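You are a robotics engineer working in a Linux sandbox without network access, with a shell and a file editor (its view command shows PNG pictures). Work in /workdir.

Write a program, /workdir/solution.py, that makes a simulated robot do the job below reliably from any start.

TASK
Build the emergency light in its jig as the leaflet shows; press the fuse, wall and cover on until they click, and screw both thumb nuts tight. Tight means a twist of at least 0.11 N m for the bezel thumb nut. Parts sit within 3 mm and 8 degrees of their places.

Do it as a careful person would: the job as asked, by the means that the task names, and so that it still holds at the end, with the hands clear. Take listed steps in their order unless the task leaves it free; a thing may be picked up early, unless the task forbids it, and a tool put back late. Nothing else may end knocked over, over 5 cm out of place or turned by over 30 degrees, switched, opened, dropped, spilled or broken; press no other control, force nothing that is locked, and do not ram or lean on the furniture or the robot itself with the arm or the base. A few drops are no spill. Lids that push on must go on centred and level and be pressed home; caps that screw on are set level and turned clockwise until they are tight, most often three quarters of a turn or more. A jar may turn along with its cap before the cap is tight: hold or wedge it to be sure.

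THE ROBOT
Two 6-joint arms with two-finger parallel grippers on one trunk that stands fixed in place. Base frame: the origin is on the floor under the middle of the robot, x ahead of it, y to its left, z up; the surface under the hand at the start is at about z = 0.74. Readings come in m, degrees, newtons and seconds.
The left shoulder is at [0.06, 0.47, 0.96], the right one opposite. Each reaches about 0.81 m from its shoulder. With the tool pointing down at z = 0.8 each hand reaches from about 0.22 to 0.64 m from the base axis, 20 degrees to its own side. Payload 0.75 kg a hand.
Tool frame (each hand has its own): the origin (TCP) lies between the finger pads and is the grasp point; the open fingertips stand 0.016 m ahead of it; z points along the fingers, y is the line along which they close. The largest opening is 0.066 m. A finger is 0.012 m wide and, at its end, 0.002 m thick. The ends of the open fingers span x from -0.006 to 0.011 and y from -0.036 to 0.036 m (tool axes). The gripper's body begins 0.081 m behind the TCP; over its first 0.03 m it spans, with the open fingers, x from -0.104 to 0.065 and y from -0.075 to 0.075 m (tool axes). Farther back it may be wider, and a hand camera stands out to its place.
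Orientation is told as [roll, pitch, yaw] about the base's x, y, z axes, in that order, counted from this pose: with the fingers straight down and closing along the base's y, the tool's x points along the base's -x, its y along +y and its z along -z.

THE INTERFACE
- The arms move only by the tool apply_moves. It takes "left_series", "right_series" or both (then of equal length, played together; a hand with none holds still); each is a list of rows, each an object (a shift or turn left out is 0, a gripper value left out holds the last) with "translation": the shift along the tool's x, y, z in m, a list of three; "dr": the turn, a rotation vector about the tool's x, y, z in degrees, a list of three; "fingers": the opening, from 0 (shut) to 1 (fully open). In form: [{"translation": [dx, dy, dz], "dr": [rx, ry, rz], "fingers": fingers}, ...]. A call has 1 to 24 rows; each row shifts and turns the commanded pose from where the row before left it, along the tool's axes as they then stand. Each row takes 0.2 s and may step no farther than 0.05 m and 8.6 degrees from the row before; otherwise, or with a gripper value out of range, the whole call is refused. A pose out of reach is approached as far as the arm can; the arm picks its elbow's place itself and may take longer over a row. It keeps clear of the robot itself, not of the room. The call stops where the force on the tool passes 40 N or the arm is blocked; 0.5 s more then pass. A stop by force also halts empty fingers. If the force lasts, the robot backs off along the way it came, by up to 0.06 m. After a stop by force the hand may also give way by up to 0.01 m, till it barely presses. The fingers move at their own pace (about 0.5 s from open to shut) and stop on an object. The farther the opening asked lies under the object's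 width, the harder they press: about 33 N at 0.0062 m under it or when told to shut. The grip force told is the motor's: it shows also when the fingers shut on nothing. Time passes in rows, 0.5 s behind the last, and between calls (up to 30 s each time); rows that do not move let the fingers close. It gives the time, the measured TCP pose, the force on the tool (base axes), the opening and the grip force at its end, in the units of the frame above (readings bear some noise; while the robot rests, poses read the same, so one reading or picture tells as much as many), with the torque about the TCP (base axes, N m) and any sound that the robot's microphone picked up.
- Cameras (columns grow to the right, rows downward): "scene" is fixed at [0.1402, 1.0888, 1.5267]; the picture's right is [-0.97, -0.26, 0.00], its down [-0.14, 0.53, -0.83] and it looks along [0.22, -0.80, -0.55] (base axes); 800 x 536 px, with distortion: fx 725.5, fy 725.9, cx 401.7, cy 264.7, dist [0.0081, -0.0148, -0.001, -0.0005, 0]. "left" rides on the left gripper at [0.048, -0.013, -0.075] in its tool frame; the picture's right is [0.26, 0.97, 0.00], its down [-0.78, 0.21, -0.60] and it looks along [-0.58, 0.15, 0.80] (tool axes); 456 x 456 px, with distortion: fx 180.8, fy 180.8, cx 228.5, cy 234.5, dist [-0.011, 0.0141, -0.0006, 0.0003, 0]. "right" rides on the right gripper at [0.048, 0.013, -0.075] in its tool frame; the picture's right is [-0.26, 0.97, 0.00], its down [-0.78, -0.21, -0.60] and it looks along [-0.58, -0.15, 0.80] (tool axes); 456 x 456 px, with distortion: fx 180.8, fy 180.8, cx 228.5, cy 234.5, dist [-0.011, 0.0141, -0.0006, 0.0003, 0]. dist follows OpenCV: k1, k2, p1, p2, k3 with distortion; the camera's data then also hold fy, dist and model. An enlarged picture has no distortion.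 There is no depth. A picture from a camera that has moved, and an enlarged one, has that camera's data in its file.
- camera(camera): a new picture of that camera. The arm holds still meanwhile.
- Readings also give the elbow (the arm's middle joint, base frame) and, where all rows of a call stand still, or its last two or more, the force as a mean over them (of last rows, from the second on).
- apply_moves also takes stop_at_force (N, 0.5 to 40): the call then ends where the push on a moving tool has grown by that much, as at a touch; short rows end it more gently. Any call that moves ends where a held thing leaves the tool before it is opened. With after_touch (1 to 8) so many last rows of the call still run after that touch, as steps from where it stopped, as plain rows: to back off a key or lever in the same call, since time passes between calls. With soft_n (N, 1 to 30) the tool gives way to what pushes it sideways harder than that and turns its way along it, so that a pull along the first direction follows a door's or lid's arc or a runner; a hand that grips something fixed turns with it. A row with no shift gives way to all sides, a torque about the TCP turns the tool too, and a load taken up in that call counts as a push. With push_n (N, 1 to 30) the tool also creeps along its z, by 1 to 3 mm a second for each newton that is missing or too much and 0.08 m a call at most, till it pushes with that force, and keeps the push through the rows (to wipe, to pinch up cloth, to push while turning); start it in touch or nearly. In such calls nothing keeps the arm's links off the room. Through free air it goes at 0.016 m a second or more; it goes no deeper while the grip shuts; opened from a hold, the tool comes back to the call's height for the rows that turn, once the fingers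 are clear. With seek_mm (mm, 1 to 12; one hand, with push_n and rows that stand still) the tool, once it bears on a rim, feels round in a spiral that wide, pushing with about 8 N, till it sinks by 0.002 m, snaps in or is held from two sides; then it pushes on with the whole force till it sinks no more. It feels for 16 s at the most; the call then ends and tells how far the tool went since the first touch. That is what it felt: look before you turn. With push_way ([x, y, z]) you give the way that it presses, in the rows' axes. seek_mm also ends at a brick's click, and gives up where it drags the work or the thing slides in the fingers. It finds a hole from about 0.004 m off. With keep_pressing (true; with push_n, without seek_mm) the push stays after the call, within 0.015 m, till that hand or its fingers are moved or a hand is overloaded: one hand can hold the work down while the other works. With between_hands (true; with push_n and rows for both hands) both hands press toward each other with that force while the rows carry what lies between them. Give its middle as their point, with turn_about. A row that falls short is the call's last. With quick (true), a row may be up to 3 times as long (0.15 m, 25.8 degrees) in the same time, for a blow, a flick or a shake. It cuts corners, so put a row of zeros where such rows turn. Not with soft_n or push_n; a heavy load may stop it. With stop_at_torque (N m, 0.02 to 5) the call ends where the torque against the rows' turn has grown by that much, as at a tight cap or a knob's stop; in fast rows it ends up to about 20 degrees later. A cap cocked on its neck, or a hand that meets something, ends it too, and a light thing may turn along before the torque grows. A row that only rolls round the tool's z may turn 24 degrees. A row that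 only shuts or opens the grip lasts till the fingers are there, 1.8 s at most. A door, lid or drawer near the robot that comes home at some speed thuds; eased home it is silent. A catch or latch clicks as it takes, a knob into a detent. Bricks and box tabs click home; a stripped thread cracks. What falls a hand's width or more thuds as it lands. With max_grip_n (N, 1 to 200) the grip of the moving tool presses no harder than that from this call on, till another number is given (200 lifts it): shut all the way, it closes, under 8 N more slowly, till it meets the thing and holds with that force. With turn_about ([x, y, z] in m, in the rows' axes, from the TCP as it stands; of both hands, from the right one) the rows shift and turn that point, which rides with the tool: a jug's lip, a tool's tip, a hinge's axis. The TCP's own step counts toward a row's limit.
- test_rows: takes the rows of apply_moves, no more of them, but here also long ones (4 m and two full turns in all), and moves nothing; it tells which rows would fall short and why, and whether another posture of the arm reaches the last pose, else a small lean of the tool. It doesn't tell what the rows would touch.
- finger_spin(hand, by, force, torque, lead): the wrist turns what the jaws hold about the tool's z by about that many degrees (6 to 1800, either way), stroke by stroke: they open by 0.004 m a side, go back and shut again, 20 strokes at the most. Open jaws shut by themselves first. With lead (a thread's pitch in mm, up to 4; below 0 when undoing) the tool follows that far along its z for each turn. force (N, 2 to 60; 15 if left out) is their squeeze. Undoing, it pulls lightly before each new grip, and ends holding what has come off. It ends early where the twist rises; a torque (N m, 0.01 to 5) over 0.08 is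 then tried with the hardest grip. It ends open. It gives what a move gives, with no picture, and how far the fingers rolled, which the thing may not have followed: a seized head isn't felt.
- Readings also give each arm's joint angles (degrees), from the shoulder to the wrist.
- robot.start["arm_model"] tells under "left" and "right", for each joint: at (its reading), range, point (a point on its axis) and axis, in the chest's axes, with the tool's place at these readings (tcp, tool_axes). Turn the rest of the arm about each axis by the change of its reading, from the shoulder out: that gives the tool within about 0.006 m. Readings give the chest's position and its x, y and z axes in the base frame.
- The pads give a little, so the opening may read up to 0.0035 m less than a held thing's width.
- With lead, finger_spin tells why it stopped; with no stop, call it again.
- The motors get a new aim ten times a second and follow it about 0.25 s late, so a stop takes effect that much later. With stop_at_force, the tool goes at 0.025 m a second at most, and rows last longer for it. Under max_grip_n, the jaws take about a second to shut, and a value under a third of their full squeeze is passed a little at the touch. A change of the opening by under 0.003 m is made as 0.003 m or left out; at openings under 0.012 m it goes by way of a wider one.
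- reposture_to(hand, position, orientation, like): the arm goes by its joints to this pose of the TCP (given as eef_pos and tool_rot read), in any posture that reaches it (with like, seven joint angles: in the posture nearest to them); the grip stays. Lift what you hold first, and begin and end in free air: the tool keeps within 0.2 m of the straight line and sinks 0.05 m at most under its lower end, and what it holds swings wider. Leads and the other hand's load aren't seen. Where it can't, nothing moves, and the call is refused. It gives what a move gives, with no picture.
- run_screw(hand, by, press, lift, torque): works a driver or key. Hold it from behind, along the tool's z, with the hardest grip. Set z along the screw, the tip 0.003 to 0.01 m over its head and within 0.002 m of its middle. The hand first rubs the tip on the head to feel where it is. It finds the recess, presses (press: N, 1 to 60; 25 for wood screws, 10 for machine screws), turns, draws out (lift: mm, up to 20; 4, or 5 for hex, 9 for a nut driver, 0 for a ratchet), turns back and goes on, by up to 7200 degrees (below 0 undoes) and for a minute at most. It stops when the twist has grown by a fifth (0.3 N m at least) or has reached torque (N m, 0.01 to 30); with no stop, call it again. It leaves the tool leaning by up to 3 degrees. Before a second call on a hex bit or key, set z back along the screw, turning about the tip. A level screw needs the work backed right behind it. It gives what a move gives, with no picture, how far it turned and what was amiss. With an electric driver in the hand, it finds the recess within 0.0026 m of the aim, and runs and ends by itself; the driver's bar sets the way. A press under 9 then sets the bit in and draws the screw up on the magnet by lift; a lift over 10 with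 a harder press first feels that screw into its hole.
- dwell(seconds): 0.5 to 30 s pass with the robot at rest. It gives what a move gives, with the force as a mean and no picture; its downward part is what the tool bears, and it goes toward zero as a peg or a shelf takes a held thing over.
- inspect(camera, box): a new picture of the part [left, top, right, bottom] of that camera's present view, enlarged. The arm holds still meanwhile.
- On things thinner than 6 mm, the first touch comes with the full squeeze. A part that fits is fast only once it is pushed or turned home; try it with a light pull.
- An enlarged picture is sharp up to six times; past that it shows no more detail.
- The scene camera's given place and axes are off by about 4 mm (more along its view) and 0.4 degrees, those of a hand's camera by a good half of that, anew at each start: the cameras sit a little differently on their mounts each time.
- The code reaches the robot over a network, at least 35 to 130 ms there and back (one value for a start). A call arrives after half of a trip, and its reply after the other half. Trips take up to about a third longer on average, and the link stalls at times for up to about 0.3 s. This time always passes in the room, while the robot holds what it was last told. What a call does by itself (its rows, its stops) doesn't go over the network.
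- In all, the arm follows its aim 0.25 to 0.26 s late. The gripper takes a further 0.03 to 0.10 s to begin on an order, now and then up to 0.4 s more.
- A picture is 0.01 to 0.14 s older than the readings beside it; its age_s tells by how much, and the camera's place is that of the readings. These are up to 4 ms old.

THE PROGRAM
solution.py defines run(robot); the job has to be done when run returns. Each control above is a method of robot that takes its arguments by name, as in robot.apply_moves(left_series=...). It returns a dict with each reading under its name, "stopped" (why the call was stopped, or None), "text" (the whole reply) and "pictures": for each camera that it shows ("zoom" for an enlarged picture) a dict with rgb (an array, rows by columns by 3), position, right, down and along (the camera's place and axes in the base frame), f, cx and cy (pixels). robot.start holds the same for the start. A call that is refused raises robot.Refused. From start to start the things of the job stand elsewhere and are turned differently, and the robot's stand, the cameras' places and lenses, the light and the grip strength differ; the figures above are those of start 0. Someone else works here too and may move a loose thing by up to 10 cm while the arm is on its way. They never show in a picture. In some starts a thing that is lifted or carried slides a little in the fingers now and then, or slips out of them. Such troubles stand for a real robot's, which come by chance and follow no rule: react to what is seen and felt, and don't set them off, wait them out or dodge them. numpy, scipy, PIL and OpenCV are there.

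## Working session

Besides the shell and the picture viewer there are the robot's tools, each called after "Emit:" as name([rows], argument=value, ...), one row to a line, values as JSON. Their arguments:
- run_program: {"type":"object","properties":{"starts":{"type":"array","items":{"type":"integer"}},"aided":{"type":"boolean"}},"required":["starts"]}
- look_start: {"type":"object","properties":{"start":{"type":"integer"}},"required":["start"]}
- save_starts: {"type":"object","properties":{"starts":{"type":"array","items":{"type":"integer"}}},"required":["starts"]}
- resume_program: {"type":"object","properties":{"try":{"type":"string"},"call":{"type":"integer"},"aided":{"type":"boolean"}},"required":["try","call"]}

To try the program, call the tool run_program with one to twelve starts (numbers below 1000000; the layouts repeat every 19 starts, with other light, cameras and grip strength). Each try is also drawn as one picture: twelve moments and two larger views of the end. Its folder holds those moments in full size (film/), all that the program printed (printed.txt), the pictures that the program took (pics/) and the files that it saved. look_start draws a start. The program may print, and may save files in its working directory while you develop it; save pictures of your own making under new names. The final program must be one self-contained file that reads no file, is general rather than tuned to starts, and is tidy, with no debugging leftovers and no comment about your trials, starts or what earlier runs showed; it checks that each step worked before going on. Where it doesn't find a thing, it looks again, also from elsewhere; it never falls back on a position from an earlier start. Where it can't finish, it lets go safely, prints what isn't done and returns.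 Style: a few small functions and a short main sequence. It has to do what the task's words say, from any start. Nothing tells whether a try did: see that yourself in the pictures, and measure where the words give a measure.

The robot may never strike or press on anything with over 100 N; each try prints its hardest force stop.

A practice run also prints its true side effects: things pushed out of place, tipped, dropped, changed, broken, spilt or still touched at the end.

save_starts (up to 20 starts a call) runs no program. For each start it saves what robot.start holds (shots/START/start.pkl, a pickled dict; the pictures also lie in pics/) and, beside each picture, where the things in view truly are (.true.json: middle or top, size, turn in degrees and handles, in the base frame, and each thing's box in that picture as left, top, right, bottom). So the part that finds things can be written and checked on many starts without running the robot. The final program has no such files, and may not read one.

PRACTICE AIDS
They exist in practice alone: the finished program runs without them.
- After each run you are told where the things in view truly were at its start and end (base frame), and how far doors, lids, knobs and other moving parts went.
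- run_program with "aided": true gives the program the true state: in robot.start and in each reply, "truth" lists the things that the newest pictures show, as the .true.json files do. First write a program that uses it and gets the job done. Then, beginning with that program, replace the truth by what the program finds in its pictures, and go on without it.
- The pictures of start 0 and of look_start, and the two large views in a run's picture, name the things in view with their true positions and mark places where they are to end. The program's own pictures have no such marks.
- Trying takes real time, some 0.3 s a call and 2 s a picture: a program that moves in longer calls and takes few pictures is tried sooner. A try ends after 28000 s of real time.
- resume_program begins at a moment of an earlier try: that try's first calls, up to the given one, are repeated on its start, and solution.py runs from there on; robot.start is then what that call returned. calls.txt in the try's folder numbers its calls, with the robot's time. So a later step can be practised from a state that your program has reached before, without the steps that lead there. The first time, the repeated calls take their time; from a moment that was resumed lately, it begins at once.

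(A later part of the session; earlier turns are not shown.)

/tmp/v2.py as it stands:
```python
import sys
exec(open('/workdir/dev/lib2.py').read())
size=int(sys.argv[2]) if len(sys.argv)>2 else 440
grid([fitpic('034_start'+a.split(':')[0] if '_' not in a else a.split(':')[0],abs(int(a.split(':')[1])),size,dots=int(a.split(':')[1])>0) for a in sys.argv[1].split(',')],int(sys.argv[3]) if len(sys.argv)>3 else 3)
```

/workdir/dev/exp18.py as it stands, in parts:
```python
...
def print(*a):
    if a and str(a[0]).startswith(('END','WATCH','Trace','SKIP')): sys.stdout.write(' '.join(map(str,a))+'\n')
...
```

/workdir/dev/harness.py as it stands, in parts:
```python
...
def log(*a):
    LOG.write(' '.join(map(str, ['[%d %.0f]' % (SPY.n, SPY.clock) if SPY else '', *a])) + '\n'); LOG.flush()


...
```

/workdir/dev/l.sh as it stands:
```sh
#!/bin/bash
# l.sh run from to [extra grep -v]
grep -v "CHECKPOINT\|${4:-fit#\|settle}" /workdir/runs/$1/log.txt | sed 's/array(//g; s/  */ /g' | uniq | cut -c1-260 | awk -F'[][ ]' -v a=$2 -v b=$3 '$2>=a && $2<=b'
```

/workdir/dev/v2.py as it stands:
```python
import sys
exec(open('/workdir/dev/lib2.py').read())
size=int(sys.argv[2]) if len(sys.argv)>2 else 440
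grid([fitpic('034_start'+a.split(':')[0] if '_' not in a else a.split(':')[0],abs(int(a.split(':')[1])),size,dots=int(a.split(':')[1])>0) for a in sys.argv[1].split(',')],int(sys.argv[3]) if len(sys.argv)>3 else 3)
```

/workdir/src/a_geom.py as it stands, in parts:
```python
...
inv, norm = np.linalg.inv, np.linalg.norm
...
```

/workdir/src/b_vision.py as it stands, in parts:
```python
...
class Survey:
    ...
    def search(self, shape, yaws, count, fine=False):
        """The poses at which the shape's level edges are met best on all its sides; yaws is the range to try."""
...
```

View /tmp/a.png

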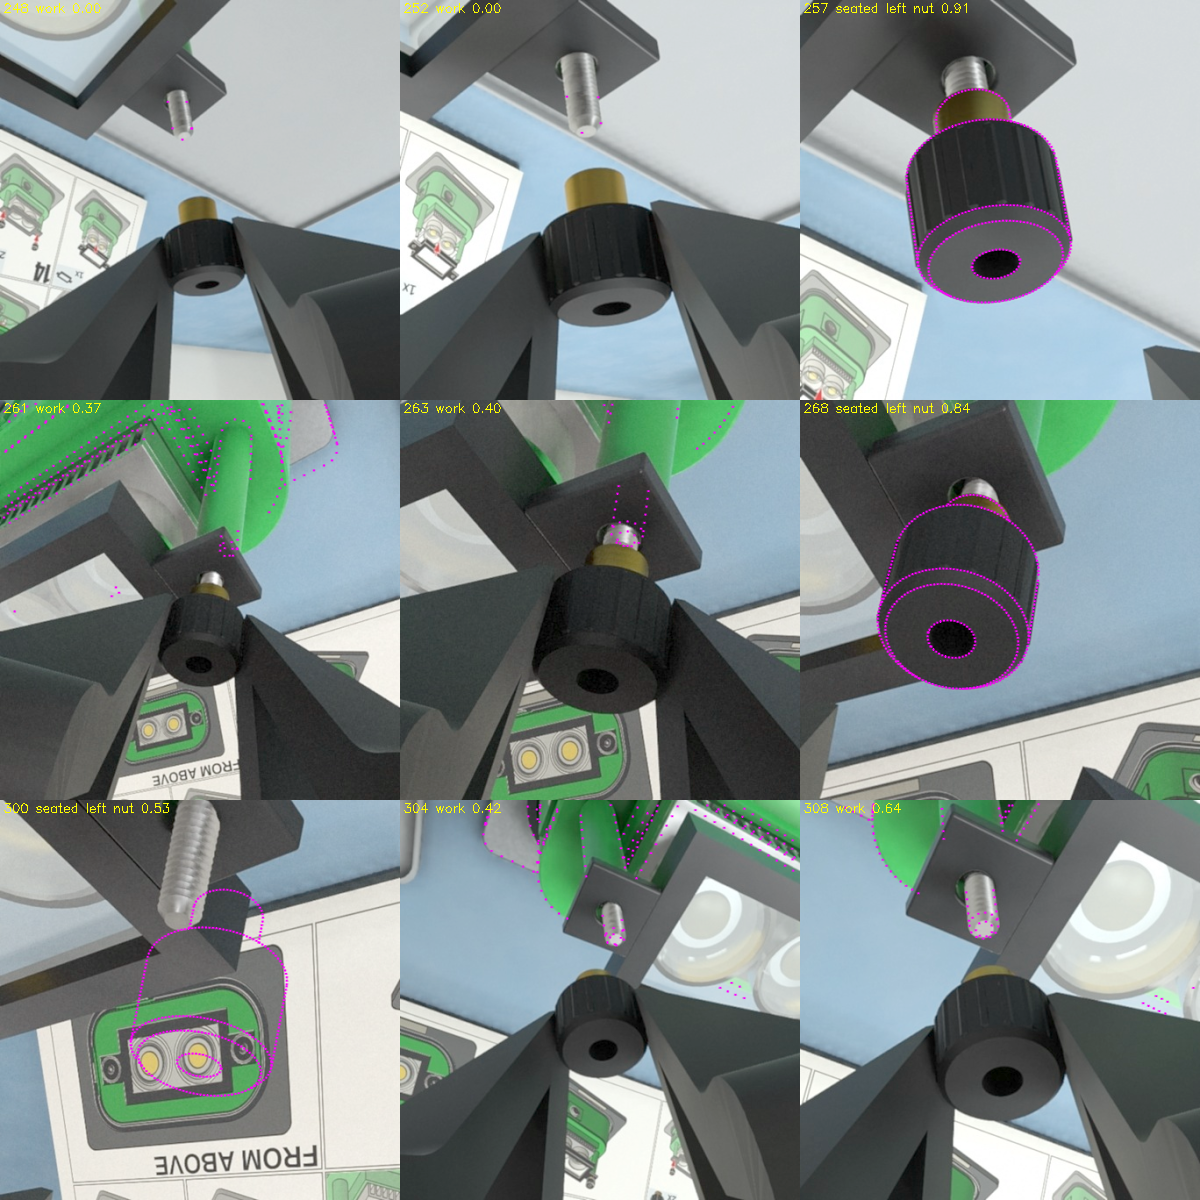

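```bash
cd /workdir && dev/l.sh 034_start19 636 651 "fit#\|held\|seated" | cut -c1-200; echo; dev/l.sh 034_start32 520 560 "held \|settle" | cut -c1-170 | head -60; for s in 19 21 24 29 32 34 35 37; do grep "fit#.* work" runs/034_start$s/log.txt | sed 's/.*m=\([0-9.]*\) n=\([0-9]*\).*/\1\/\2/' | tr '\n' ' ' | cut -c1-900; echo; done
```

```text
[638 1043] settle [-0.64 -1.04 -1.83 -0.06 0.13 -0.17] [-5. -0.17 0.36 -0.49]
[639 1044] settle [ 2.48 1.38 1.05 0.18 -0.12 -0.2 ] [ 2.88 0.53 -0.35 -0.57]
[640 1048] at [ 0.54 1.36 9.53 0.77 -0.39 -0.24] [-10.2, -13.1, 1.0]
[642 1050] settle [-0.89 -0.27 -1.93 0.04 0.05 0.04] [-5.27 0.12 0.14 0.12]
[643 1051] settle [-0.8 -0.05 -0.38 0.02 -0.06 0.2 ] [-1.05 0.07 -0.18 0.58]
[644 1055] at [-0.85 -0.39 1.8 0.38 0.36 -0.58] [-1.8, -3.7, 4.3]
[645 1057] at [ 0.05 1.99 2.07 0.85 0.17 -0.51] [-3.4, -4.7, 6.6]
[646 1059] at [ 0.16 2.23 2.08 0.98 0.18 -0.65] [-1.4, -1.8, 9.6]
[647 1060] TEXT apply_moves ['heard: pop'] 'pop'
[647 1060] at [-0.77 2.82 1.88 1.17 0.51 -0.63] [-3.6, -3.7, 11.4]
[647 1060] INSERT left nut 1.8848726263615845 attempt 1
[651 1065] truth None ([474., 20., 767.]), 'yaw', -90.0, 'tilt', 0, [0.752, 0.782])
[651 1065] RESULT left nut [ 0.36 -0.66 3.31 -0.4 0.36 -1.06] False
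[651 1065] MISHAP the left nut does not sit in its place

[523 875] fit#217 work m=0.61 n=175 d=[-0.62 0.6 0.31 0.1 0.01 -0.05]
[526 878] fit#219 work m=0.77 n=107 d=[ 0.06 0.13 0.2 0. -0.01 -0.02]
[528 884] at [-2.97 -0.8 2.79 -0.6 0.31 0.19] [5.9, -9.2, -2.6]
[530 886] fit#221 work m=0.69 n=85 d=[ 0.08 0.11 -0.17 0.01 0. 0.09]
[532 891] at [-1.7 -3.23 3.35 -0.72 -0.4 -0.38] [4.8, -6.7, -3.0]
[534 893] fit#223 work m=0.77 n=94 d=[ 0.12 0.1 0.15 -0. 0.01 -0.1 ]
[536 898] at [-1.34 -1.92 4.62 -0.84 -0.47 0.03] [5.1, -9.2, -3.6]
[538 900] fit#225 work m=0.75 n=96 d=[-0.13 0.42 -0. -0. -0.01 -0.06]
[540 905] at [ 8.41 2.08 12.76 -0.76 -1.72 -0.26] [2.2, -4.4, -1.8]
[542 906] fit#227 work m=0.73 n=96 d=[ 0.14 -0.77 0.12 0.01 -0.04 0.12]
[544 912] at [-2.66 -3.11 3.53 -0.77 -0.29 0.01] [14.4, -17.3, -1.2]
[546 914] fit#229 work m=0.62 n=104 d=[ 1.2 -2.52 -0.23 0.02 -0.01 -0.01]
[548 919] at [-0.43 -0.12 3.01 -0.51 0.09 0.13] [6.5, -8.5, -2.9]
[550 920] fit#231 work m=0.72 n=107 d=[-1.19 2.8 0.4 0.01 0.01 -0.07]
[552 926] at [-1.23 -3.62 2.49 -0.49 -0.3 -0.08] [10.5, -15.6, -1.9]
[554 927] fit#233 work m=0.76 n=103 d=[ 0.08 -0.01 -0.08 -0. 0. -0.01]
[556 933] at [-2.38 -1.49 2.59 -0.25 -0.36 -0.18] [-1.6, 0.9, -4.7]
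[556 933] MISHAP the right led does not go in
[560 937] fit#235 work m=0.60 n=219 d=[-0.3 -0.27 0.61 0.07 0.11 -0.19]
0.73/797 0.77/880 0.73/826 0.60/1544 0.68/1483 0.80/770 0.76/906 0.63/1030 0.76/577 0.68/1462 0.63/1331 0.74/770 0.76/709 0.75/880 0.60/855 0.82/333 0.84/645 0.84/662 0.68/1231 0.73/742 0.82/579 0.75/1248 0.66/507 0.77/497 0.70/778 0.65/711 0.63/782 0.50/1136 0.60/590 0.43/1074 0.55/879 0.63/426 0.69/535 0.61/487 0.66/545 0.63/604 0.00/0 0.64/97 0.00/0 0.28/767 0.47/506 0.32/839 0.49/529 0.33/547 0.48/514 0.35/568 0.55/195 0.73/200 0.40/468 0.53/448 0.67/196 0.66/502 0.70/437 0.71/220 0.67/130 0.65/245 0.57/461 0.68/293 0.48/347 0.54/322 0.62/404 0.53/228 0.49/329 0.46/219 0.48/259 0.56/238 0.53/242 0.44/316 0.00/0 0.00/0 0.00/0 0.00/0 0.00/0 0.37/291 0.40/44 0.62/39 0.44/35 0.38/228 0.61/45 0.51/78 0.31/276 0.37/34 0.37/41 0.46/32 0.47/31 0.00/0 0.00/0 0.00/0 0.00/0 0.00/0 0.42/171 0.64/66 0.64/85 0.70/50 0.66/75 0.72/53 0.55/72 0.43/153 0.78/38 0.64/70 

0.78/539 0.75/568 0.81/667 0.74/619 0.80/643 0.78/621 0.78/567 0.75/620 0.83/665 0.82/512 0.79/657 0.80/648 0.78/603 0.78/625 0.80/611 0.80/641 0.81/627 0.81/639 0.83/502 0.78/513 0.65/1280 0.77/973 0.83/818 0.77/955 0.74/1190 0.80/514 0.71/746 0.72/1283 0.80/652 0.78/615 0.77/568 0.78/617 0.78/606 0.77/615 0.79/678 0.76/1437 0.71/849 0.79/325 0.66/1335 0.74/530 0.83/603 0.71/825 0.72/588 0.82/584 0.71/880 0.69/862 0.68/753 0.50/1205 0.59/763 0.43/1222 0.66/986 0.73/570 0.68/620 0.70/451 0.75/543 0.74/435 0.74/453 0.73/496 0.70/566 0.00/0 0.70/106 0.00/0 0.28/806 0.56/174 0.61/223 0.43/495 0.55/459 0.68/196 0.59/495 0.64/439 0.60/184 0.56/289 0.58/271 0.65/322 0.45/364 0.59/238 0.60/249 0.52/298 0.53/376 0.63/224 0.49/310 0.50/309 0.49/297 0.49/343 0.61/160 0.58/153 0.39/379 0.00/0 0.49/196 0.00/0 0.00/0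 0.48/243 0.58/85 0.55/114 0.45/244 0.59/81 0.53/155 

0.78/805 0.77/920 0.67/1554 0.69/1441 0.77/747 0.73/963 0.65/724 0.75/358 0.70/428 0.65/1298 0.78/688 0.78/688 0.77/706 0.75/905 0.61/917 0.80/354 0.68/1202 0.75/726 0.81/522 0.77/1346 0.71/515 0.77/473 0.70/788 0.68/730 0.67/704 0.49/1134 0.68/666 0.47/1173 0.58/703 0.73/432 0.70/508 0.69/689 0.72/537 0.65/629 0.00/0 0.75/130 0.00/0 0.31/773 0.53/577 0.39/846 0.60/166 0.71/208 0.72/207 0.71/208 0.44/468 0.56/445 0.64/186 0.62/185 0.63/190 0.70/179 0.62/459 0.61/427 0.68/196 0.56/271 0.53/313 0.61/251 0.52/330 0.72/241 0.69/106 0.65/198 0.50/301 0.57/313 0.60/313 0.61/304 0.59/310 0.54/297 0.56/364 0.58/272 0.62/282 0.49/212 0.51/202 0.39/266 0.00/0 0.63/42 0.00/0 0.00/0 0.52/158 0.69/49 0.69/47 0.73/41 0.76/51 0.66/50 

0.85/627 0.87/720 0.80/574 0.81/631 0.78/668 0.84/725 0.78/646 0.77/729 0.81/711 0.68/1331 0.70/878 0.80/876 0.80/826 0.79/819 0.77/1028 0.68/1122 0.80/522 0.74/670 0.64/1315 0.77/739 0.74/1622 0.65/908 0.78/379 0.68/643 0.73/1047 0.83/573 0.82/647 0.72/861 0.68/581 0.80/580 0.69/873 0.74/646 0.69/643 0.68/593 0.52/1019 0.67/694 0.45/1185 0.57/938 0.64/568 0.67/606 0.68/446 0.70/479 0.60/584 0.00/0 0.77/129 0.00/0 0.00/0 0.00/0 0.00/0 0.00/0 0.00/0 0.00/0 0.00/0 0.00/0 0.78/111 0.00/0 0.00/0 0.00/0 0.00/0 0.00/0 0.00/0 0.00/0 0.00/0 0.00/0 0.76/118 0.00/0 0.00/0 0.00/0 0.00/0 0.00/0 0.00/0 0.00/0 0.00/0 0.00/0 0.77/92 0.00/0 0.27/783 0.52/459 0.37/884 0.50/198 0.64/191 0.42/374 0.64/358 0.71/216 0.61/467 0.59/290 0.69/234 0.64/140 0.66/180 0.64/317 0.57/303 0.60/389 0.54/232 0.59/250 0.64/339 0.54/400 0.54/298 0.47/271 0.50/289 0.53/180 0.50/150 0.40/297 0.00/0 0.60/61 0.00/0 0.00/0 0.00

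0.74/618 0.72/714 0.73/598 0.75/749 0.71/709 0.73/759 0.63/1216 0.73/991 0.77/871 0.76/764 0.74/950 0.71/1289 0.81/549 0.72/746 0.66/1316 0.76/704 0.74/1478 0.65/807 0.75/395 0.72/374 0.63/1303 0.69/535 0.76/627 0.69/785 0.72/557 0.78/538 0.80/556 0.78/552 0.66/881 0.62/455 0.65/501 0.45/1073 0.56/772 0.42/1257 0.59/999 0.66/609 0.61/596 0.67/486 0.73/525 0.66/591 0.00/0 0.66/125 0.00/0 0.00/0 0.00/0 0.00/0 0.00/0 0.00/0 0.24/547 0.53/467 0.36/863 0.55/196 0.68/198 0.43/461 0.54/386 0.71/252 0.75/233 0.74/245 0.76/241 0.75/238 0.66/467 0.61/175 0.77/107 0.69/85 0.77/94 0.75/96 0.73/96 0.62/104 0.72/107 0.76/103 0.60/219 0.76/102 0.67/91 0.77/100 0.78/104 0.60/86 0.73/105 0.76/105 0.68/81 0.60/227 0.72/108 0.71/90 0.67/93 0.66/87 0.61/90 0.67/83 0.69/64 0.69/80 0.61/218 0.71/106 0.52/175 0.59/470 0.64/175 0.63/460 0.56/273 0.67/335 0.53/373 0.49/189 0.59/89 0.49/160 0.67/245 0.60/205 0.56

0.66/818 0.76/906 0.60/1411 0.73/998 0.76/754 0.71/965 0.67/843 0.73/734 0.70/646 0.64/1351 0.77/861 0.74/1506 0.65/822 0.74/359 0.75/357 0.66/1268 0.68/558 0.81/653 0.72/869 0.69/748 0.79/602 0.70/935 0.67/897 0.64/484 0.50/1223 0.54/767 0.40/1258 0.59/505 0.65/613 0.64/625 0.64/477 0.73/622 0.68/558 0.52/357 0.55/201 0.50/217 0.50/245 0.51/245 0.49/255 0.40/595 0.54/471 0.37/855 0.53/213 0.66/230 0.45/511 0.67/282 0.75/215 0.64/364 0.62/338 0.74/172 0.63/435 0.61/154 0.71/75 0.45/110 0.55/441 0.69/271 0.58/308 0.61/313 0.58/243 0.61/255 0.60/321 0.58/277 0.59/293 0.61/141 0.55/158 0.37/357 0.67/32 0.53/188 0.00/0 0.00/0 0.00/0 0.00/0 0.52/169 0.64/82 0.65/67 0.61/137 

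0.79/690 0.79/772 0.81/788 0.81/772 0.81/762 0.67/1329 0.66/940 0.72/795 0.68/936 0.61/832 0.70/745 0.68/709 0.59/1275 0.71/771 0.70/1295 0.55/810 0.72/390 0.61/1262 0.63/671 0.72/853 0.67/1156 0.60/542 0.76/548 0.76/498 0.75/539 0.75/551 0.69/825 0.57/454 0.59/394 0.44/1022 0.47/771 0.36/1281 0.43/487 0.53/595 0.57/570 0.57/635 0.59/501 0.66/521 0.62/547 0.64/59 0.63/180 0.64/85 0.26/612 0.46/372 0.36/840 0.51/211 0.55/182 0.45/399 0.49/361 0.66/343 0.53/477 0.67/301 0.76/273 0.71/352 0.62/207 0.71/112 0.75/99 0.73/94 0.74/92 0.57/137 0.55/334 0.68/368 0.54/431 0.48/374 0.62/233 0.53/238 0.58/214 0.63/257 0.67/308 0.47/160 0.51/171 0.41/343 0.49/171 0.53/60 0.43/67 0.37/107 0.42/51 0.44/52 0.51/41 0.25/49 0.43/55 0.33/57 0.40/76 0.40/71 0.35/122 0.35/93 0.35/96 0.37/99 0.42/102 0.44/95 0.43/148 0.41/281 0.56/170 0.55/151 

0.74/805 0.77/837 0.60/1528 0.71/1327 0.80/636 0.76/838 0.69/747 0.80/395 0.73/444 0.68/1297 0.78/683 0.75/875 0.62/886 0.80/356 0.69/633 0.76/531 0.83/575 0.72/837 0.74/520 0.80/508 0.72/815 0.68/761 0.69/560 0.66/649 0.50/1075 0.62/654 0.43/1160 0.58/770 0.69/445 0.68/537 0.68/747 0.70/525 0.65/610 0.00/0 0.71/171 0.63/28 0.00/0 0.00/0 0.00/0 0.76/26 0.00/0 0.32/757 0.54/204 0.59/174 0.59/186 0.49/348 0.60/299 0.69/213 0.64/477 0.71/241 0.70/187 0.64/261 0.57/328 0.67/303 0.58/322 0.58/440 0.65/206 0.54/179 0.53/276 0.52/267 0.54/309 0.58/297 0.58/239 0.46/316 0.00/0 0.66/41 0.00/0 0.00/0 0.00/0 0.00/0 0.00/0 0.00/0 0.00/0 0.00/0 0.00/0 0.55/152 0.80/51 0.60/62 
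```

```bash
cd /workdir && export OMP_NUM_THREADS=1 OPENBLAS_NUM_THREADS=1 && dev/l.sh 034_start32 505 545 "xxxx" | cut -c1-200 | head -70; timeout 100 python dev/v2.py 32:217,32:219,32:220,32:225,32:226,32:229 400 3
```

```text
[505 848] at [-0.22 -1.17 0.72 -0.17 -0.03 0.3 ] [7.6, -8.2, -2.4]
[505 848] INSERT left led 0.7168893624038901 attempt 4
[509 852] fit#212 work m=0.66 n=467 d=[ 0.41 1.06 -0.34 0.03 -0.06 0.25]
[509 852] fit#213 seated left led m=0.81 n=429 d=[-0.25 0.11 -0.58 -0.08 0.26 -0.01]
[509 852] seated [(0.81, [-0.25, 0.11, -0.58, -0.08, 0.26, -0.01])), (0.82, [-0.12, 0.18, -0.77, -0.09, 0.38, 0.01])), (0.82, [-0.27, 0.14, -0.64, -0.05, 0.49, 0.48]))]
[509 852] truth ([474., -59., 850.]), 'yaw', -131.0, 'tilt', 0, [0.842, 0.858]) ([474., -80., 767.]), 'yaw', -90.0, 'tilt', 0, [0.752, 0.782])
[509 852] RESULT left led [-0.25 0.11 -0.58 -0.08 0.26 -0.01] False
[509 852] PLAN right led left cost 6.0 direct 6.0 lean 45 grasp [0. 0. 9.54] 0 to [ 478.88 -100.82 841.64] -60 stretch [491, 561] room [[8, 8], [2, 8]]
[513 863] fit#214 right led m=0.73 n=455 d=[ 0.6 0.11 0.21 0.07 -0.59 0.68]
[515 865] fit#215 right led m=0.76 n=529 d=[ 0.35 0.36 0.58 -0. -0.04 0.39]
[515 865] settle [ 1.1 0.07 -0.09 0.06 -0.04 0.35] [-0.29 0.11 -0.08 0.67]
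[516 867] down 42 [ 0.34 -1.08 2.64 0.07 -0.08 0.18]
[516 867] settle [-0.34 1.08 -1.98 -0.04 0.04 -0.09] [-2.64 -0.07 0.08 -0.18]
[517 868] settle [-0.18 0.47 0.46 -0.04 0.03 -0.04] [ 0.62 -0.08 0.06 -0.07]
[518 868] fit#216 right led m=0.78 n=469 d=[ 0.21 0.15 0.23 -0. -0.19 0.55]
[519 869] gripped right led gap 22.4 width 24 slip [-1.5 -0.93 -0.98 -0.14 -0.15 -0.42] 33.3
[523 875] fit#217 work m=0.61 n=175 d=[-0.62 0.6 0.31 0.1 0.01 -0.05]
[523 875] fit#218 held right led m=0.70 n=150 d=[ 3.3 0.41 0.26 -0.93 -1.33 0.15]
[523 875] held [0.62, 0.7] [ 3.3 0.41 0.26 -0.93 -1.33 0.15]
[524 877] settle [ 0.34 0.66 -0.53 0.09 -0.13 -0.05] [-1.76 0.24 -0.38 -0.14]
[526 878] fit#219 work m=0.77 n=107 d=[ 0.06 0.13 0.2 0. -0.01 -0.02]
[526 878] fit#220 held right led m=0.78 n=304 d=[ 0.07 0.08 -0. 0.22 -0.02 0.02]
[526 878] held [0.78, 0.78] [ 0.23 0.16 -0.06 0.5 -0.05 0.18]
[526 878] settle [-0.33 -0.94 -1.55 -0.09 0.31 0.16] [-4.23 -0.27 0.88 0.45]
[527 880] settle [ 0.94 2.46 -0.43 0.12 0.08 -0.02] [-1.16 0.35 0.22 -0.04]
[528 884] at [-2.97 -0.8 2.79 -0.6 0.31 0.19] [5.9, -9.2, -2.6]
[530 886] fit#221 work m=0.69 n=85 d=[ 0.08 0.11 -0.17 0.01 0. 0.09]
[530 886] fit#222 held right led m=0.77 n=337 d=[ 0.12 0.07 -0.04 0.2 0.1 0.03]
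[530 886] held [0.77, 0.77] [ 0.3 0.1 -0.11 0.4 0.11 0.2 ]
[530 886] settle [ 3.29 -2.2 1.52 -0.17 -0.33 -0.07] [ 4.15 -0.49 -0.95 -0.2 ]
[531 887] settle [ 0.63 0.48 -0.23 -0.02 0.1 0.01] [-0.62 -0.04 0.29 0.04]
[532 891] at [-1.7 -3.23 3.35 -0.72 -0.4 -0.38] [4.8, -6.7, -3.0]
[534 893] fit#223 work m=0.77 n=94 d=[ 0.12 0.1 0.15 -0. 0.01 -0.1 ]
[534 893] fit#224 held right led m=0.79 n=331 d=[ 0.05 -0.02 0.02 0.09 -0.22 -0.01]
[534 893] held [0.79, 0.79] [ 0.1 -0.02 0.02 0.11 -0.33 0.05]
[534 893] settle [2.22 0.36 1.05 0.01 0.08 0.08] [2.86 0.02 0.23 0.23]
[535 894] settle [ 1.74 1.87 -0.95 0.03 0.05 0.1 ] [-2.59 0.1 0.13 0.29]
[536 898] at [-1.34 -1.92 4.62 -0.84 -0.47 0.03] [5.1, -9.2, -3.6]
[538 900] fit#225 work m=0.75 n=96 d=[-0.13 0.42 -0. -0. -0.01 -0.06]
[538 900] fit#226 held right led m=0.81 n=332 d=[ 0.04 -0.03 0.04 -0.1 -0.28 0.02]
[538 900] held [0.81, 0.81] [ 0.05 -0.05 0.06 -0.19 -0.4 0.03]
[538 900] settle [ 1.86 -0.39 -0.22 0.2 0.06 -0.1 ] [-0.59 0.56 0.16 -0.27]
[539 901] settle [-1.86 2.23 -2.27 0.39 0.37 -0.11] [-6.2 1.13 1.05 -0.33]
[540 905] at [ 8.41 2.08 12.76 -0.76 -1.72 -0.26] [2.2, -4.4, -1.8]
[542 906] fit#227 work m=0.73 n=96 d=[ 0.14 -0.77 0.12 0.01 -0.04 0.12]
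[542 906] fit#228 held right led m=0.78 n=292 d=[ 0.04 0.02 -0.02 -0. 0.09 0.02]
[542 906] held [0.78, 0.78] [ 0.12 0.05 -0.06 0.08 0.15 0.03]
[542 906] settle [-7.85 -4.83 -2.03 -0.08 0.16 0. ] [-5.53 -0.22 0.46 0. ]
[543 908] settle [-4.18 -0.87 -1.46 -0.08 0.05 -0.06] [-3.99 -0.23 0.14 -0.17]
[544 912] at [-2.66 -3.11 3.53 -0.77 -0.29 0.01] [14.4, -17.3, -1.2]
```

View /tmp/a.png

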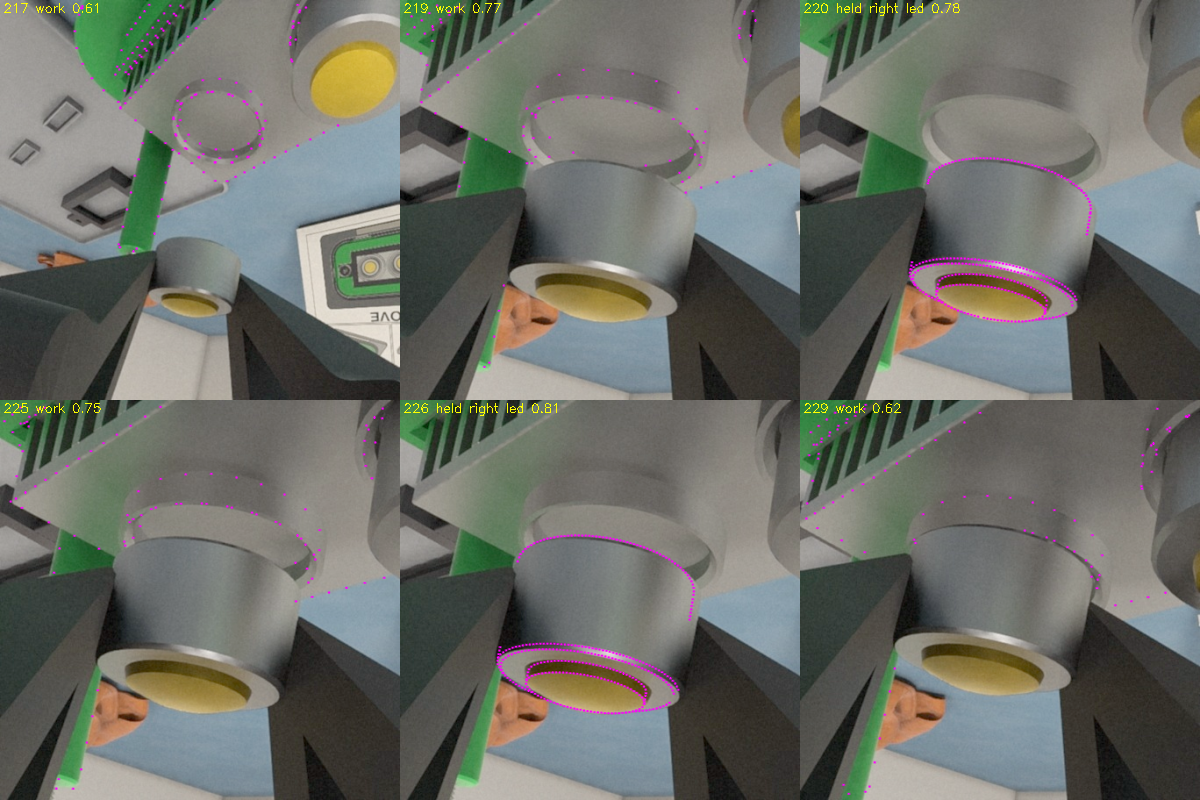

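```bash
cd /workdir && python - <<'E'
import re,glob,collections
rows=[]
for r in sorted(glob.glob('runs/034_*')):
    plan=None;fails=0
    for l in open(r+'/log.txt'):
        m=re.search(r'PLAN (.*) (left|right) cost ([\d.]+) direct ([\d.inf]+) lean (-?\d+).*stretch \[(\d+), (\d+)\] room (.*)',l)
        if m: plan=m.groups()
        if 'does not go in' in l and plan: rows.append((plan,8,r[-2:]))
        m=re.search(r'INSERT (.*) (-?[\d.]+) attempt (\d)',l)
        if m: rows.append((plan,int(m[3]),r[-2:]))
by=collections.defaultdict(list)
for p,a,s in rows:
    if p[0]=='cover' and s in('23','27','28','31'): continue
    by[p[0]].append('%s:%s/l%s/m%s/s%s=%d'%(s,p[2],p[4],eval(p[7])[1][0],p[6],a))
for k,v in by.items(): print(k,' '.join(v))
E
```

```text
chassis 19:1.6/l10/m8/s574=1 21:1.5/l15/m8/s564=8 21:1.5/l15/m8/s564=8 21:1.5/l15/m8/s564=0 23:1.4/l15/m8/s562=2 24:1.2/l10/m8/s569=0 27:3.2/l30/m8/s567=8 27:3.2/l30/m8/s567=0 28:2.9/l25/m8/s572=3 29:0.9/l5/m8/s546=7 31:1.8/l20/m8/s556=5 32:5.5/l40/m8/s577=4 34:1.0/l10/m8/s560=0 35:5.3/l40/m8/s574=3 37:1.0/l10/m8/s565=0
black contact 19:3.9/l30/m4/s565=0 21:2.0/l10/m8/s548=0 23:2.1/l10/m8/s549=0 24:4.2/l30/m4/s570=0 27:5.8/l40/m8/s579=0 28:2.6/l20/m8/s561=1 29:2.9/l20/m4/s556=2 31:2.4/l5/m4/s560=0 32:2.0/l5/m8/s561=1 34:1.7/l5/m8/s555=0 35:1.9/l5/m8/s486=0 37:4.4/l35/m4/s561=0
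red contact 19:5.4/l40/m4/s534=0 21:1.9/l20/m4/s555=0 23:1.9/l20/m4/s558=0 24:6.1/l40/m4/s584=0 27:3.0/l35/m4/s563=5 28:3.1/l30/m4/s564=0 29:2.9/l30/m4/s563=0 31:1.9/l20/m4/s553=0 32:1.6/l20/m8/s563=0 34:1.5/l15/m4/s564=0 35:1.3/l10/m4/s510=0 37:6.5/l40/m4/s588=0
board 19:2.5/l25/m4/s559=1 21:1.4/l5/m4/s544=6 23:1.4/l5/m4/s548=3 24:2.5/l25/m4/s564=2 27:4.6/l35/m4/s575=0 28:1.6/l10/m4/s561=0 29:1.6/l15/m4/s551=0 31:1.5/l5/m4/s543=1 32:1.5/l5/m4/s544=0 34:1.8/l10/m4/s530=0 35:1.6/l5/m4/s470=0 37:2.7/l25/m4/s567=0
relay 19:4.8/l30/m2/s570=2 21:1.5/l10/m4/s549=0 24:5.0/l30/m2/s573=0 27:7.2/l40/m4/s589=3 28:2.2/l20/m4/s556=0 29:3.1/l20/m2/s555=0 31:1.5/l5/m4/s560=0 32:1.6/l10/m4/s554=1 34:1.9/l10/m4/s556=1 35:1.6/l5/m4/s492=0 37:5.3/l30/m2/s577=0
fuse 19:2.0/l15/m4/s558=0 21:1.3/l5/m4/s515=0 23:1.3/l5/m4/s519=0 24:1.9/l15/m4/s561=0 27:3.3/l25/m4/s571=0 28:1.3/l5/m4/s546=0 29:1.4/l5/m4/s551=1 31:1.6/l5/m4/s512=0 32:1.2/l5/m4/s517=0 34:1.1/l10/m4/s501=0 35:1.8/l0/m4/s457=0 37:1.9/l15/m4/s568=0
capacitor 19:1.6/l15/m4/s567=0 21:1.1/l5/m4/s532=0 23:1.1/l5/m4/s534=0 24:1.8/l20/m4/s553=0 27:2.5/l25/m4/s566=0 28:1.1/l10/m4/s545=0 29:1.1/l10/m4/s548=0 31:1.1/l5/m4/s528=0 32:1.1/l5/m4/s539=2 34:1.1/l10/m4/s526=0 35:1.1/l5/m4/s463=3 37:1.8/l20/m4/s556=0
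wall 19:1.8/l15/m4/s556=0 21:1.7/l15/m4/s557=0 23:1.7/l15/m4/s555=7 24:1.4/l15/m8/s550=0 27:2.2/l25/m8/s560=0 28:2.5/l25/m4/s559=0 29:1.1/l5/m8/s545=1 31:1.8/l15/m4/s560=0 32:4.5/l35/m4/s573=0 34:1.0/l10/m8/s523=0 35:4.8/l40/m4/s565=0 37:1.4/l10/m8/s560=1
socket 19:2.3/l15/m4/s559=0 21:1.7/l5/m8/s514=0 23:1.7/l5/m8/s518=0 24:2.6/l20/m4/s552=0 27:3.4/l30/m4/s557=0 28:1.6/l5/m8/s547=0 29:1.8/l5/m8/s549=0 31:2.1/l5/m4/s512=0 32:1.6/l5/m8/s520=0 34:1.8/l5/m4/s522=0 35:1.5/l0/m8/s462=1 37:2.6/l20/m4/s554=0
switch 19:1.8/l15/m4/s561=0 21:1.0/l5/m8/s519=3 23:1.4/l10/m4/s508=0 24:1.8/l20/m4/s552=0 27:2.9/l30/m4/s559=0 28:1.5/l10/m4/s535=0 29:1.4/l10/m4/s543=0 31:1.4/l5/m4/s517=0 32:1.5/l5/m4/s521=0 34:1.7/l5/m4/s518=0 35:1.5/l5/m4/s448=0 37:1.8/l20/m4/s554=0
cover 19:3.1/l20/m4/s560=0 21:3.0/l20/m4/s554=0 24:2.9/l15/m4/s564=0 29:2.8/l15/m4/s528=8 29:2.8/l15/m4/s528=8 29:2.8/l15/m4/s528=8 29:2.8/l15/m4/s528=0 32:6.1/l40/m4/s588=5 34:18.8/l45/m8/s571=4 35:6.2/l40/m4/s576=0 37:2.9/l15/m4/s562=5
sink 19:3.2/l25/m4/s582=0 21:2.3/l25/m4/s559=0 24:4.9/l25/m2/s588=2 29:2.3/l10/m4/s548=0 32:3.3/l25/m2/s521=0 34:4.9/l15/m2/s539=0 35:2.5/l10/m2/s482=0 37:1.7/l20/m4/s564=1
left led 19:2.6/l20/m2/s550=0 21:1.4/l20/m4/s551=0 24:2.6/l20/m2/s542=3 29:2.2/l10/m2/s537=0 32:4.5/l35/m2/s569=4 34:2.2/l10/m2/s559=0 35:4.8/l40/m2/s560=0 35:2.5/l10/m2/s490=0 37:2.4/l15/m2/s558=0
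right led 19:2.8/l25/m2/s552=1 21:1.7/l25/m4/s558=0 24:2.8/l25/m2/s548=0 29:2.3/l15/m2/s550=2 32:6.0/l45/m2/s561=8 32:6.0/l45/m2/s561=8 32:6.0/l45/m2/s561=8 32:6.0/l45/m2/s561=0 32:3.0/l15/m2/s525=0 34:2.2/l10/m2/s537=0 35:6.7/l45/m2/s572=3 37:2.8/l20/m2/s563=0
left cup 19:1.0/l20/m8/s552=0 21:0.8/l15/m8/s544=0 21:0.9/l20/m8/s524=0 24:1.0/l15/m8/s562=0 29:6.0/l40/m8/s446=0 32:0.7/l15/m8/s546=0 34:11.3/l45/m8/s472=0 35:0.6/l10/m8/s489=0 37:0.8/l15/m8/s559=0
right cup 19:3.1/l35/m8/s527=0 21:2.4/l25/m4/s566=0 24:3.0/l35/m8/s549=0 29:0.7/l15/m8/s554=0 32:10.2/l40/m1/s586=0 34:6.4/l45/m8/s453=0 35:2.4/l30/m8/s410=0 37:1.6/l25/m4/s556=0
lens 19:2.6/l30/m8/s554=0 21:2.6/l25/m4/s562=0 24:2.3/l25/m8/s560=3 24:2.1/l30/m8/s550=0 29:1.1/l15/m8/s547=0 32:3.9/l35/m8/s505=1 34:1.2/l15/m8/s551=0 34:1.5/l15/m8/s551=0 35:9.7/l45/m4/s565=0 37:2.1/l25/m8/s557=0
bezel 19:3.6/l30/m8/s560=0 21:0.8/l10/m8/s559=0 24:3.8/l35/m8/s569=0 29:2.4/l20/m4/s563=0 32:1.7/l15/m4/s552=0 34:2.0/l15/m4/s552=0 35:4.9/l5/m4/s503=0 37:3.9/l35/m8/s563=0
left nut 19:4.2/l40/m8/s562=1 19:0.7/l15/m8/s543=1 19:0.7/l15/m8/s548=0 19:0.7/l15/m8/s550=7 21:1.5/l20/m8/s561=0 24:4.3/l40/m8/s565=0 29:2.6/l30/m8/s558=2 32:1.4/l20/m8/s559=0 34:1.2/l20/m8/s549=2 35:0.6/l5/m8/s540=0 35:0.6/l10/m8/s523=8 35:0.6/l10/m8/s523=4 37:4.5/l40/m8/s567=7
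right nut 19:1.1/l15/m8/s567=4 19:0.9/l20/m8/s549=0 21:0.6/l10/m8/s515=0 21:0.6/l10/m8/s516=0 24:1.1/l20/m8/s552=3 29:0.6/l10/m8/s545=0 32:0.6/l10/m8/s524=0 34:0.6/l10/m8/s524=1 35:0.6/l5/m8/s468=0 37:1.1/l20/m8/s556=0
```

```bash
cd /workdir && python - <<'E'
import re,glob,collections,numpy as np
for r in sorted(glob.glob('runs/034_*')):
    first=False;out=[];gf=[]
    for l in open(r+'/log.txt'):
        if 'gripped' in l: first=True; gf.append(float(l.split()[-1]))
        m=re.search(r'fit#\d+ held (.*) m=([\d.]+) n=(\d+) d=\[(.*)\]',l)
        if m:
            d=np.array(m[4].split(),float)
            if np.linalg.norm(d[:3])>2.5 or np.linalg.norm(d[3:])>3.5: out.append('%s%s %s m%s'%(m[1],'' if first else '(later)',d.round().astype(int).tolist(),m[2]))
            first=False
    print(r[-2:],'picks',len(gf),'grip',np.median(gf),'|','; '.join(out)[:700])
E
grep -B12 -A6 thud runs/034_start35/log.txt | sed 's/  */ /g' | cut -c1-170
```

```text
19 picks 24 grip 33.0 | left nut [-1, 0, 0, 1, 6, 0] m0.85; left nut [-1, 0, 0, 0, 5, 0] m0.84; left nut(later) [-1, 0, 0, 0, 4, 0] m0.89; left nut(later) [-1, 0, 0, -1, 5, 0] m0.87; left nut(later) [-1, 0, 0, 0, 5, 0] m0.90; left nut(later) [-1, 0, 0, 0, 4, 0] m0.91; left nut(later) [-1, 0, 0, 0, 4, 0] m0.92; left nut(later) [-1, 0, 0, 0, 5, 0] m0.92
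21 picks 22 grip 32.95 | relay [-12, 0, 0, 0, -2, -3] m0.91; sink [0, 0, -3, 0, 0, 0] m0.68
23 picks 17 grip 27.9 | 
24 picks 23 grip 33.1 | black contact [3, 0, -2, 0, -2, 0] m0.85
27 picks 12 grip 33.1 | 
28 picks 12 grip 31.1 | 
29 picks 21 grip 28.9 | 
31 picks 11 grip 32.9 | 
32 picks 21 grip 32.9 | right led [3, 0, 0, -1, -1, 0] m0.70
34 picks 25 grip 32.9 | 
35 picks 25 grip 32.0 | board [-1, 0, -2, 1, 5, 0] m0.55; wall [0, 0, -6, 0, 0, 0] m0.85; left led [-1, 2, -4, 6, -1, 0] m0.67; bezel [0, 0, -6, 0, 0, 0] m0.75; left nut [2, 0, 1, 1, -6, 0] m0.83
37 picks 21 grip 32.9 | 
```

```bash
cd /workdir && grep -l thud runs/0*/log.txt; grep -B14 -A8 thud $(grep -l thud runs/034*/log.txt) | sed 's/  */ /g' | cut -c1-170; dev/l.sh 034_start35 455 480 "settle" | cut -c1-200
```

```text
runs/034_start19/log.txt
[1341 2387] fit#391 left nut m=0.39 n=376 d=[ 0.12 -0.23 0.52 0.04 0.01 -0.26]
[1341 2387] settle [-0.72 -3.26 -1.01 -0.03 0.06 -0.22] [-3.35 -0.05 0.12 -0.43]
[1342 2388] settle [-0.35 -0.86 0.79 -0.12 -0.03 -0.21] [ 2.65 -0.22 -0.05 -0.4 ]
[1343 2389] down 35.8 [-0.99 -1.45 3.8 -0.44 0.29 -0.14]
[1343 2389] settle [ 0.99 1.45 -2.85 0.23 -0.15 0.07] [-3.8 0.44 -0.29 0.14]
[1344 2390] settle [ 0.31 -0.2 1.14 0.13 -0.18 -0. ] [ 1.53 0.26 -0.35 -0.01]
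[1345 2390] fit#392 left nut m=0.44 n=389 d=[ 0.12 -0.4 0.15 0.04 0.03 -0.56]
[1348 2399] stroke 0 twist 0.08 left -0.5 miss [-0.98 0.89 -1.41] (0.0, 35.7)
[1353 2410] fit#393 left nut m=0.45 n=396 d=[ 0.3 -0.73 0.06 -0.02 -0.04 -0.32]
[1353 2410] stroke 1 twist 0.06 left -0.4 miss [-1.24 2.07 -1.59] (25.6, 0.0)
[1357 2420] stroke 2 twist 0.02 left -0.4 miss [-0.09 2.61 -1.13] (25.5, 0.0)
[1362 2431] fit#394 left nut m=0.43 n=393 d=[-1.23 -0.66 -0.58 -0.01 0.01 0.12]
[1362 2431] stroke 3 twist 0.04 left -1.0 miss [ 1. 0.43 -1.07] (25.7, 0.0)
[1366 2442] stroke 4 twist 0.05 left -1.0 miss [0.78 0.63 1.68] (26.7, 0.0)
[1368 2447] TEXT apply_moves ['heard: thud'] 'thud'
[1371 2452] fit#395 left nut m=0.44 n=385 d=[-0.57 -0.6 -0.39 -0.02 0. 0.51]
[1371 2452] stroke 5 twist 0.06 left -1.4 miss [-0.68 -0.96 -1.53] (25.6, 0.0)
[1375 2463] stroke 6 twist 0.06 left -1.4 miss [0.02 0.89 0.78] (25.6, 0.0)
[1380 2474] fit#396 left nut m=0.44 n=379 d=[ 0.53 0.25 -0.11 -0.05 0.06 -0.09]
[1380 2474] stroke 7 twist 0.04 left -1.5 miss [-0.32 -0.06 -0.92] (25.9, 0.0)
[1384 2484] stroke 8 twist 0.09 left -1.5 miss [-0.97 0.47 1.03] (25.8, 0.0)
[1389 2495] fit#397 left nut m=0.45 n=385 d=[ 0.56 -0.41 -0.02 -0.03 0.02 -0.15]
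[1389 2495] stroke 9 twist 0.04 left -1.5 miss [-0.11 -0.31 -0.83] (26.1, 0.0)
[455 747] down 42 [-0.41 -0.97 0.72 0.04 -0.17 -0.19]
[459 750] fit#188 left led m=0.78 n=462 d=[ 0.03 0.39 0.39 0.02 -0.01 -0.4 ]
[460 754] gripped left led gap 23.0 width 24 slip [ 0.22 1.73 0.14 0.54 -0.2 0.4 ] 31.9
[464 761] fit#189 work m=0.49 n=361 d=[ 1.01 -0.38 1.17 -0.05 -0.4 -0.46]
[464 761] fit#190 held left led m=0.67 n=213 d=[-0.94 1.95 -4.12 6.23 -0.67 -0.2 ]
[464 761] held [0.32, 0.67] [-0.94 1.95 -4.12 6.23 -0.67 -0.2 ]
[468 765] fit#191 work m=0.66 n=343 d=[-0.36 -0.09 0.17 -0.1 -0.01 -0.15]
[468 765] fit#192 held left led m=0.74 n=375 d=[ 0. 0.19 0.07 0.57 -0.16 -0.01]
[468 765] held [0.74, 0.74] [-0.53 0.37 0.37 1.34 -0.2 -0.19]
[470 771] at [ 1.05 1.65 0.04 -0.19 0.08 0.26] [14.3, -19.8, -2.3]
[470 771] INSERT left led 0.039290062749842036 attempt 0
[474 775] fit#193 work m=0.53 n=477 d=[-0.05 -0.04 0.11 -0.01 -0.04 0.15]
[474 775] fit#194 seated left led m=0.77 n=425 d=[-3.88 -0.96 0.39 1.15 -2.17 0.37]
[474 775] seated [(0.4, [-0.16, -0.09, -0.5 , -0.48, 0.24, 0.02])), (0.69, [-1.1 , -0.06, -1.74, 1.72, -3.48, -0.04])), (0.77, [-3.88, -0.96, 0.39, 1.15, -2.17, 0.37]))]
[474 775] truth ([ 422., -102., 854.]), 'yaw', -46.0, 'tilt', 0, [0.846, 0.862]) ([ 424., -130., 767.]), 'yaw', -90.0, 'tilt', 0, [0.752, 0.782])
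[474 775] RESULT left led [-3.88 -0.96 0.39 1.15 -2.17 0.37] False
[474 775] MISHAP the left led does not sit in its place
[477 780] PLAN left led right cost 2.5 direct 2.5 lean 10 grasp [0. 0. 6.87] 0 to [ 423.33 -108.86 841.66] 44 stretch [495, 490] room [[4, 8], [2, 8]]
[480 791] fit#195 left led m=0.79 n=531 d=[ 3.14 2.93 1.33 0.74 -1.14 -0.36]
```

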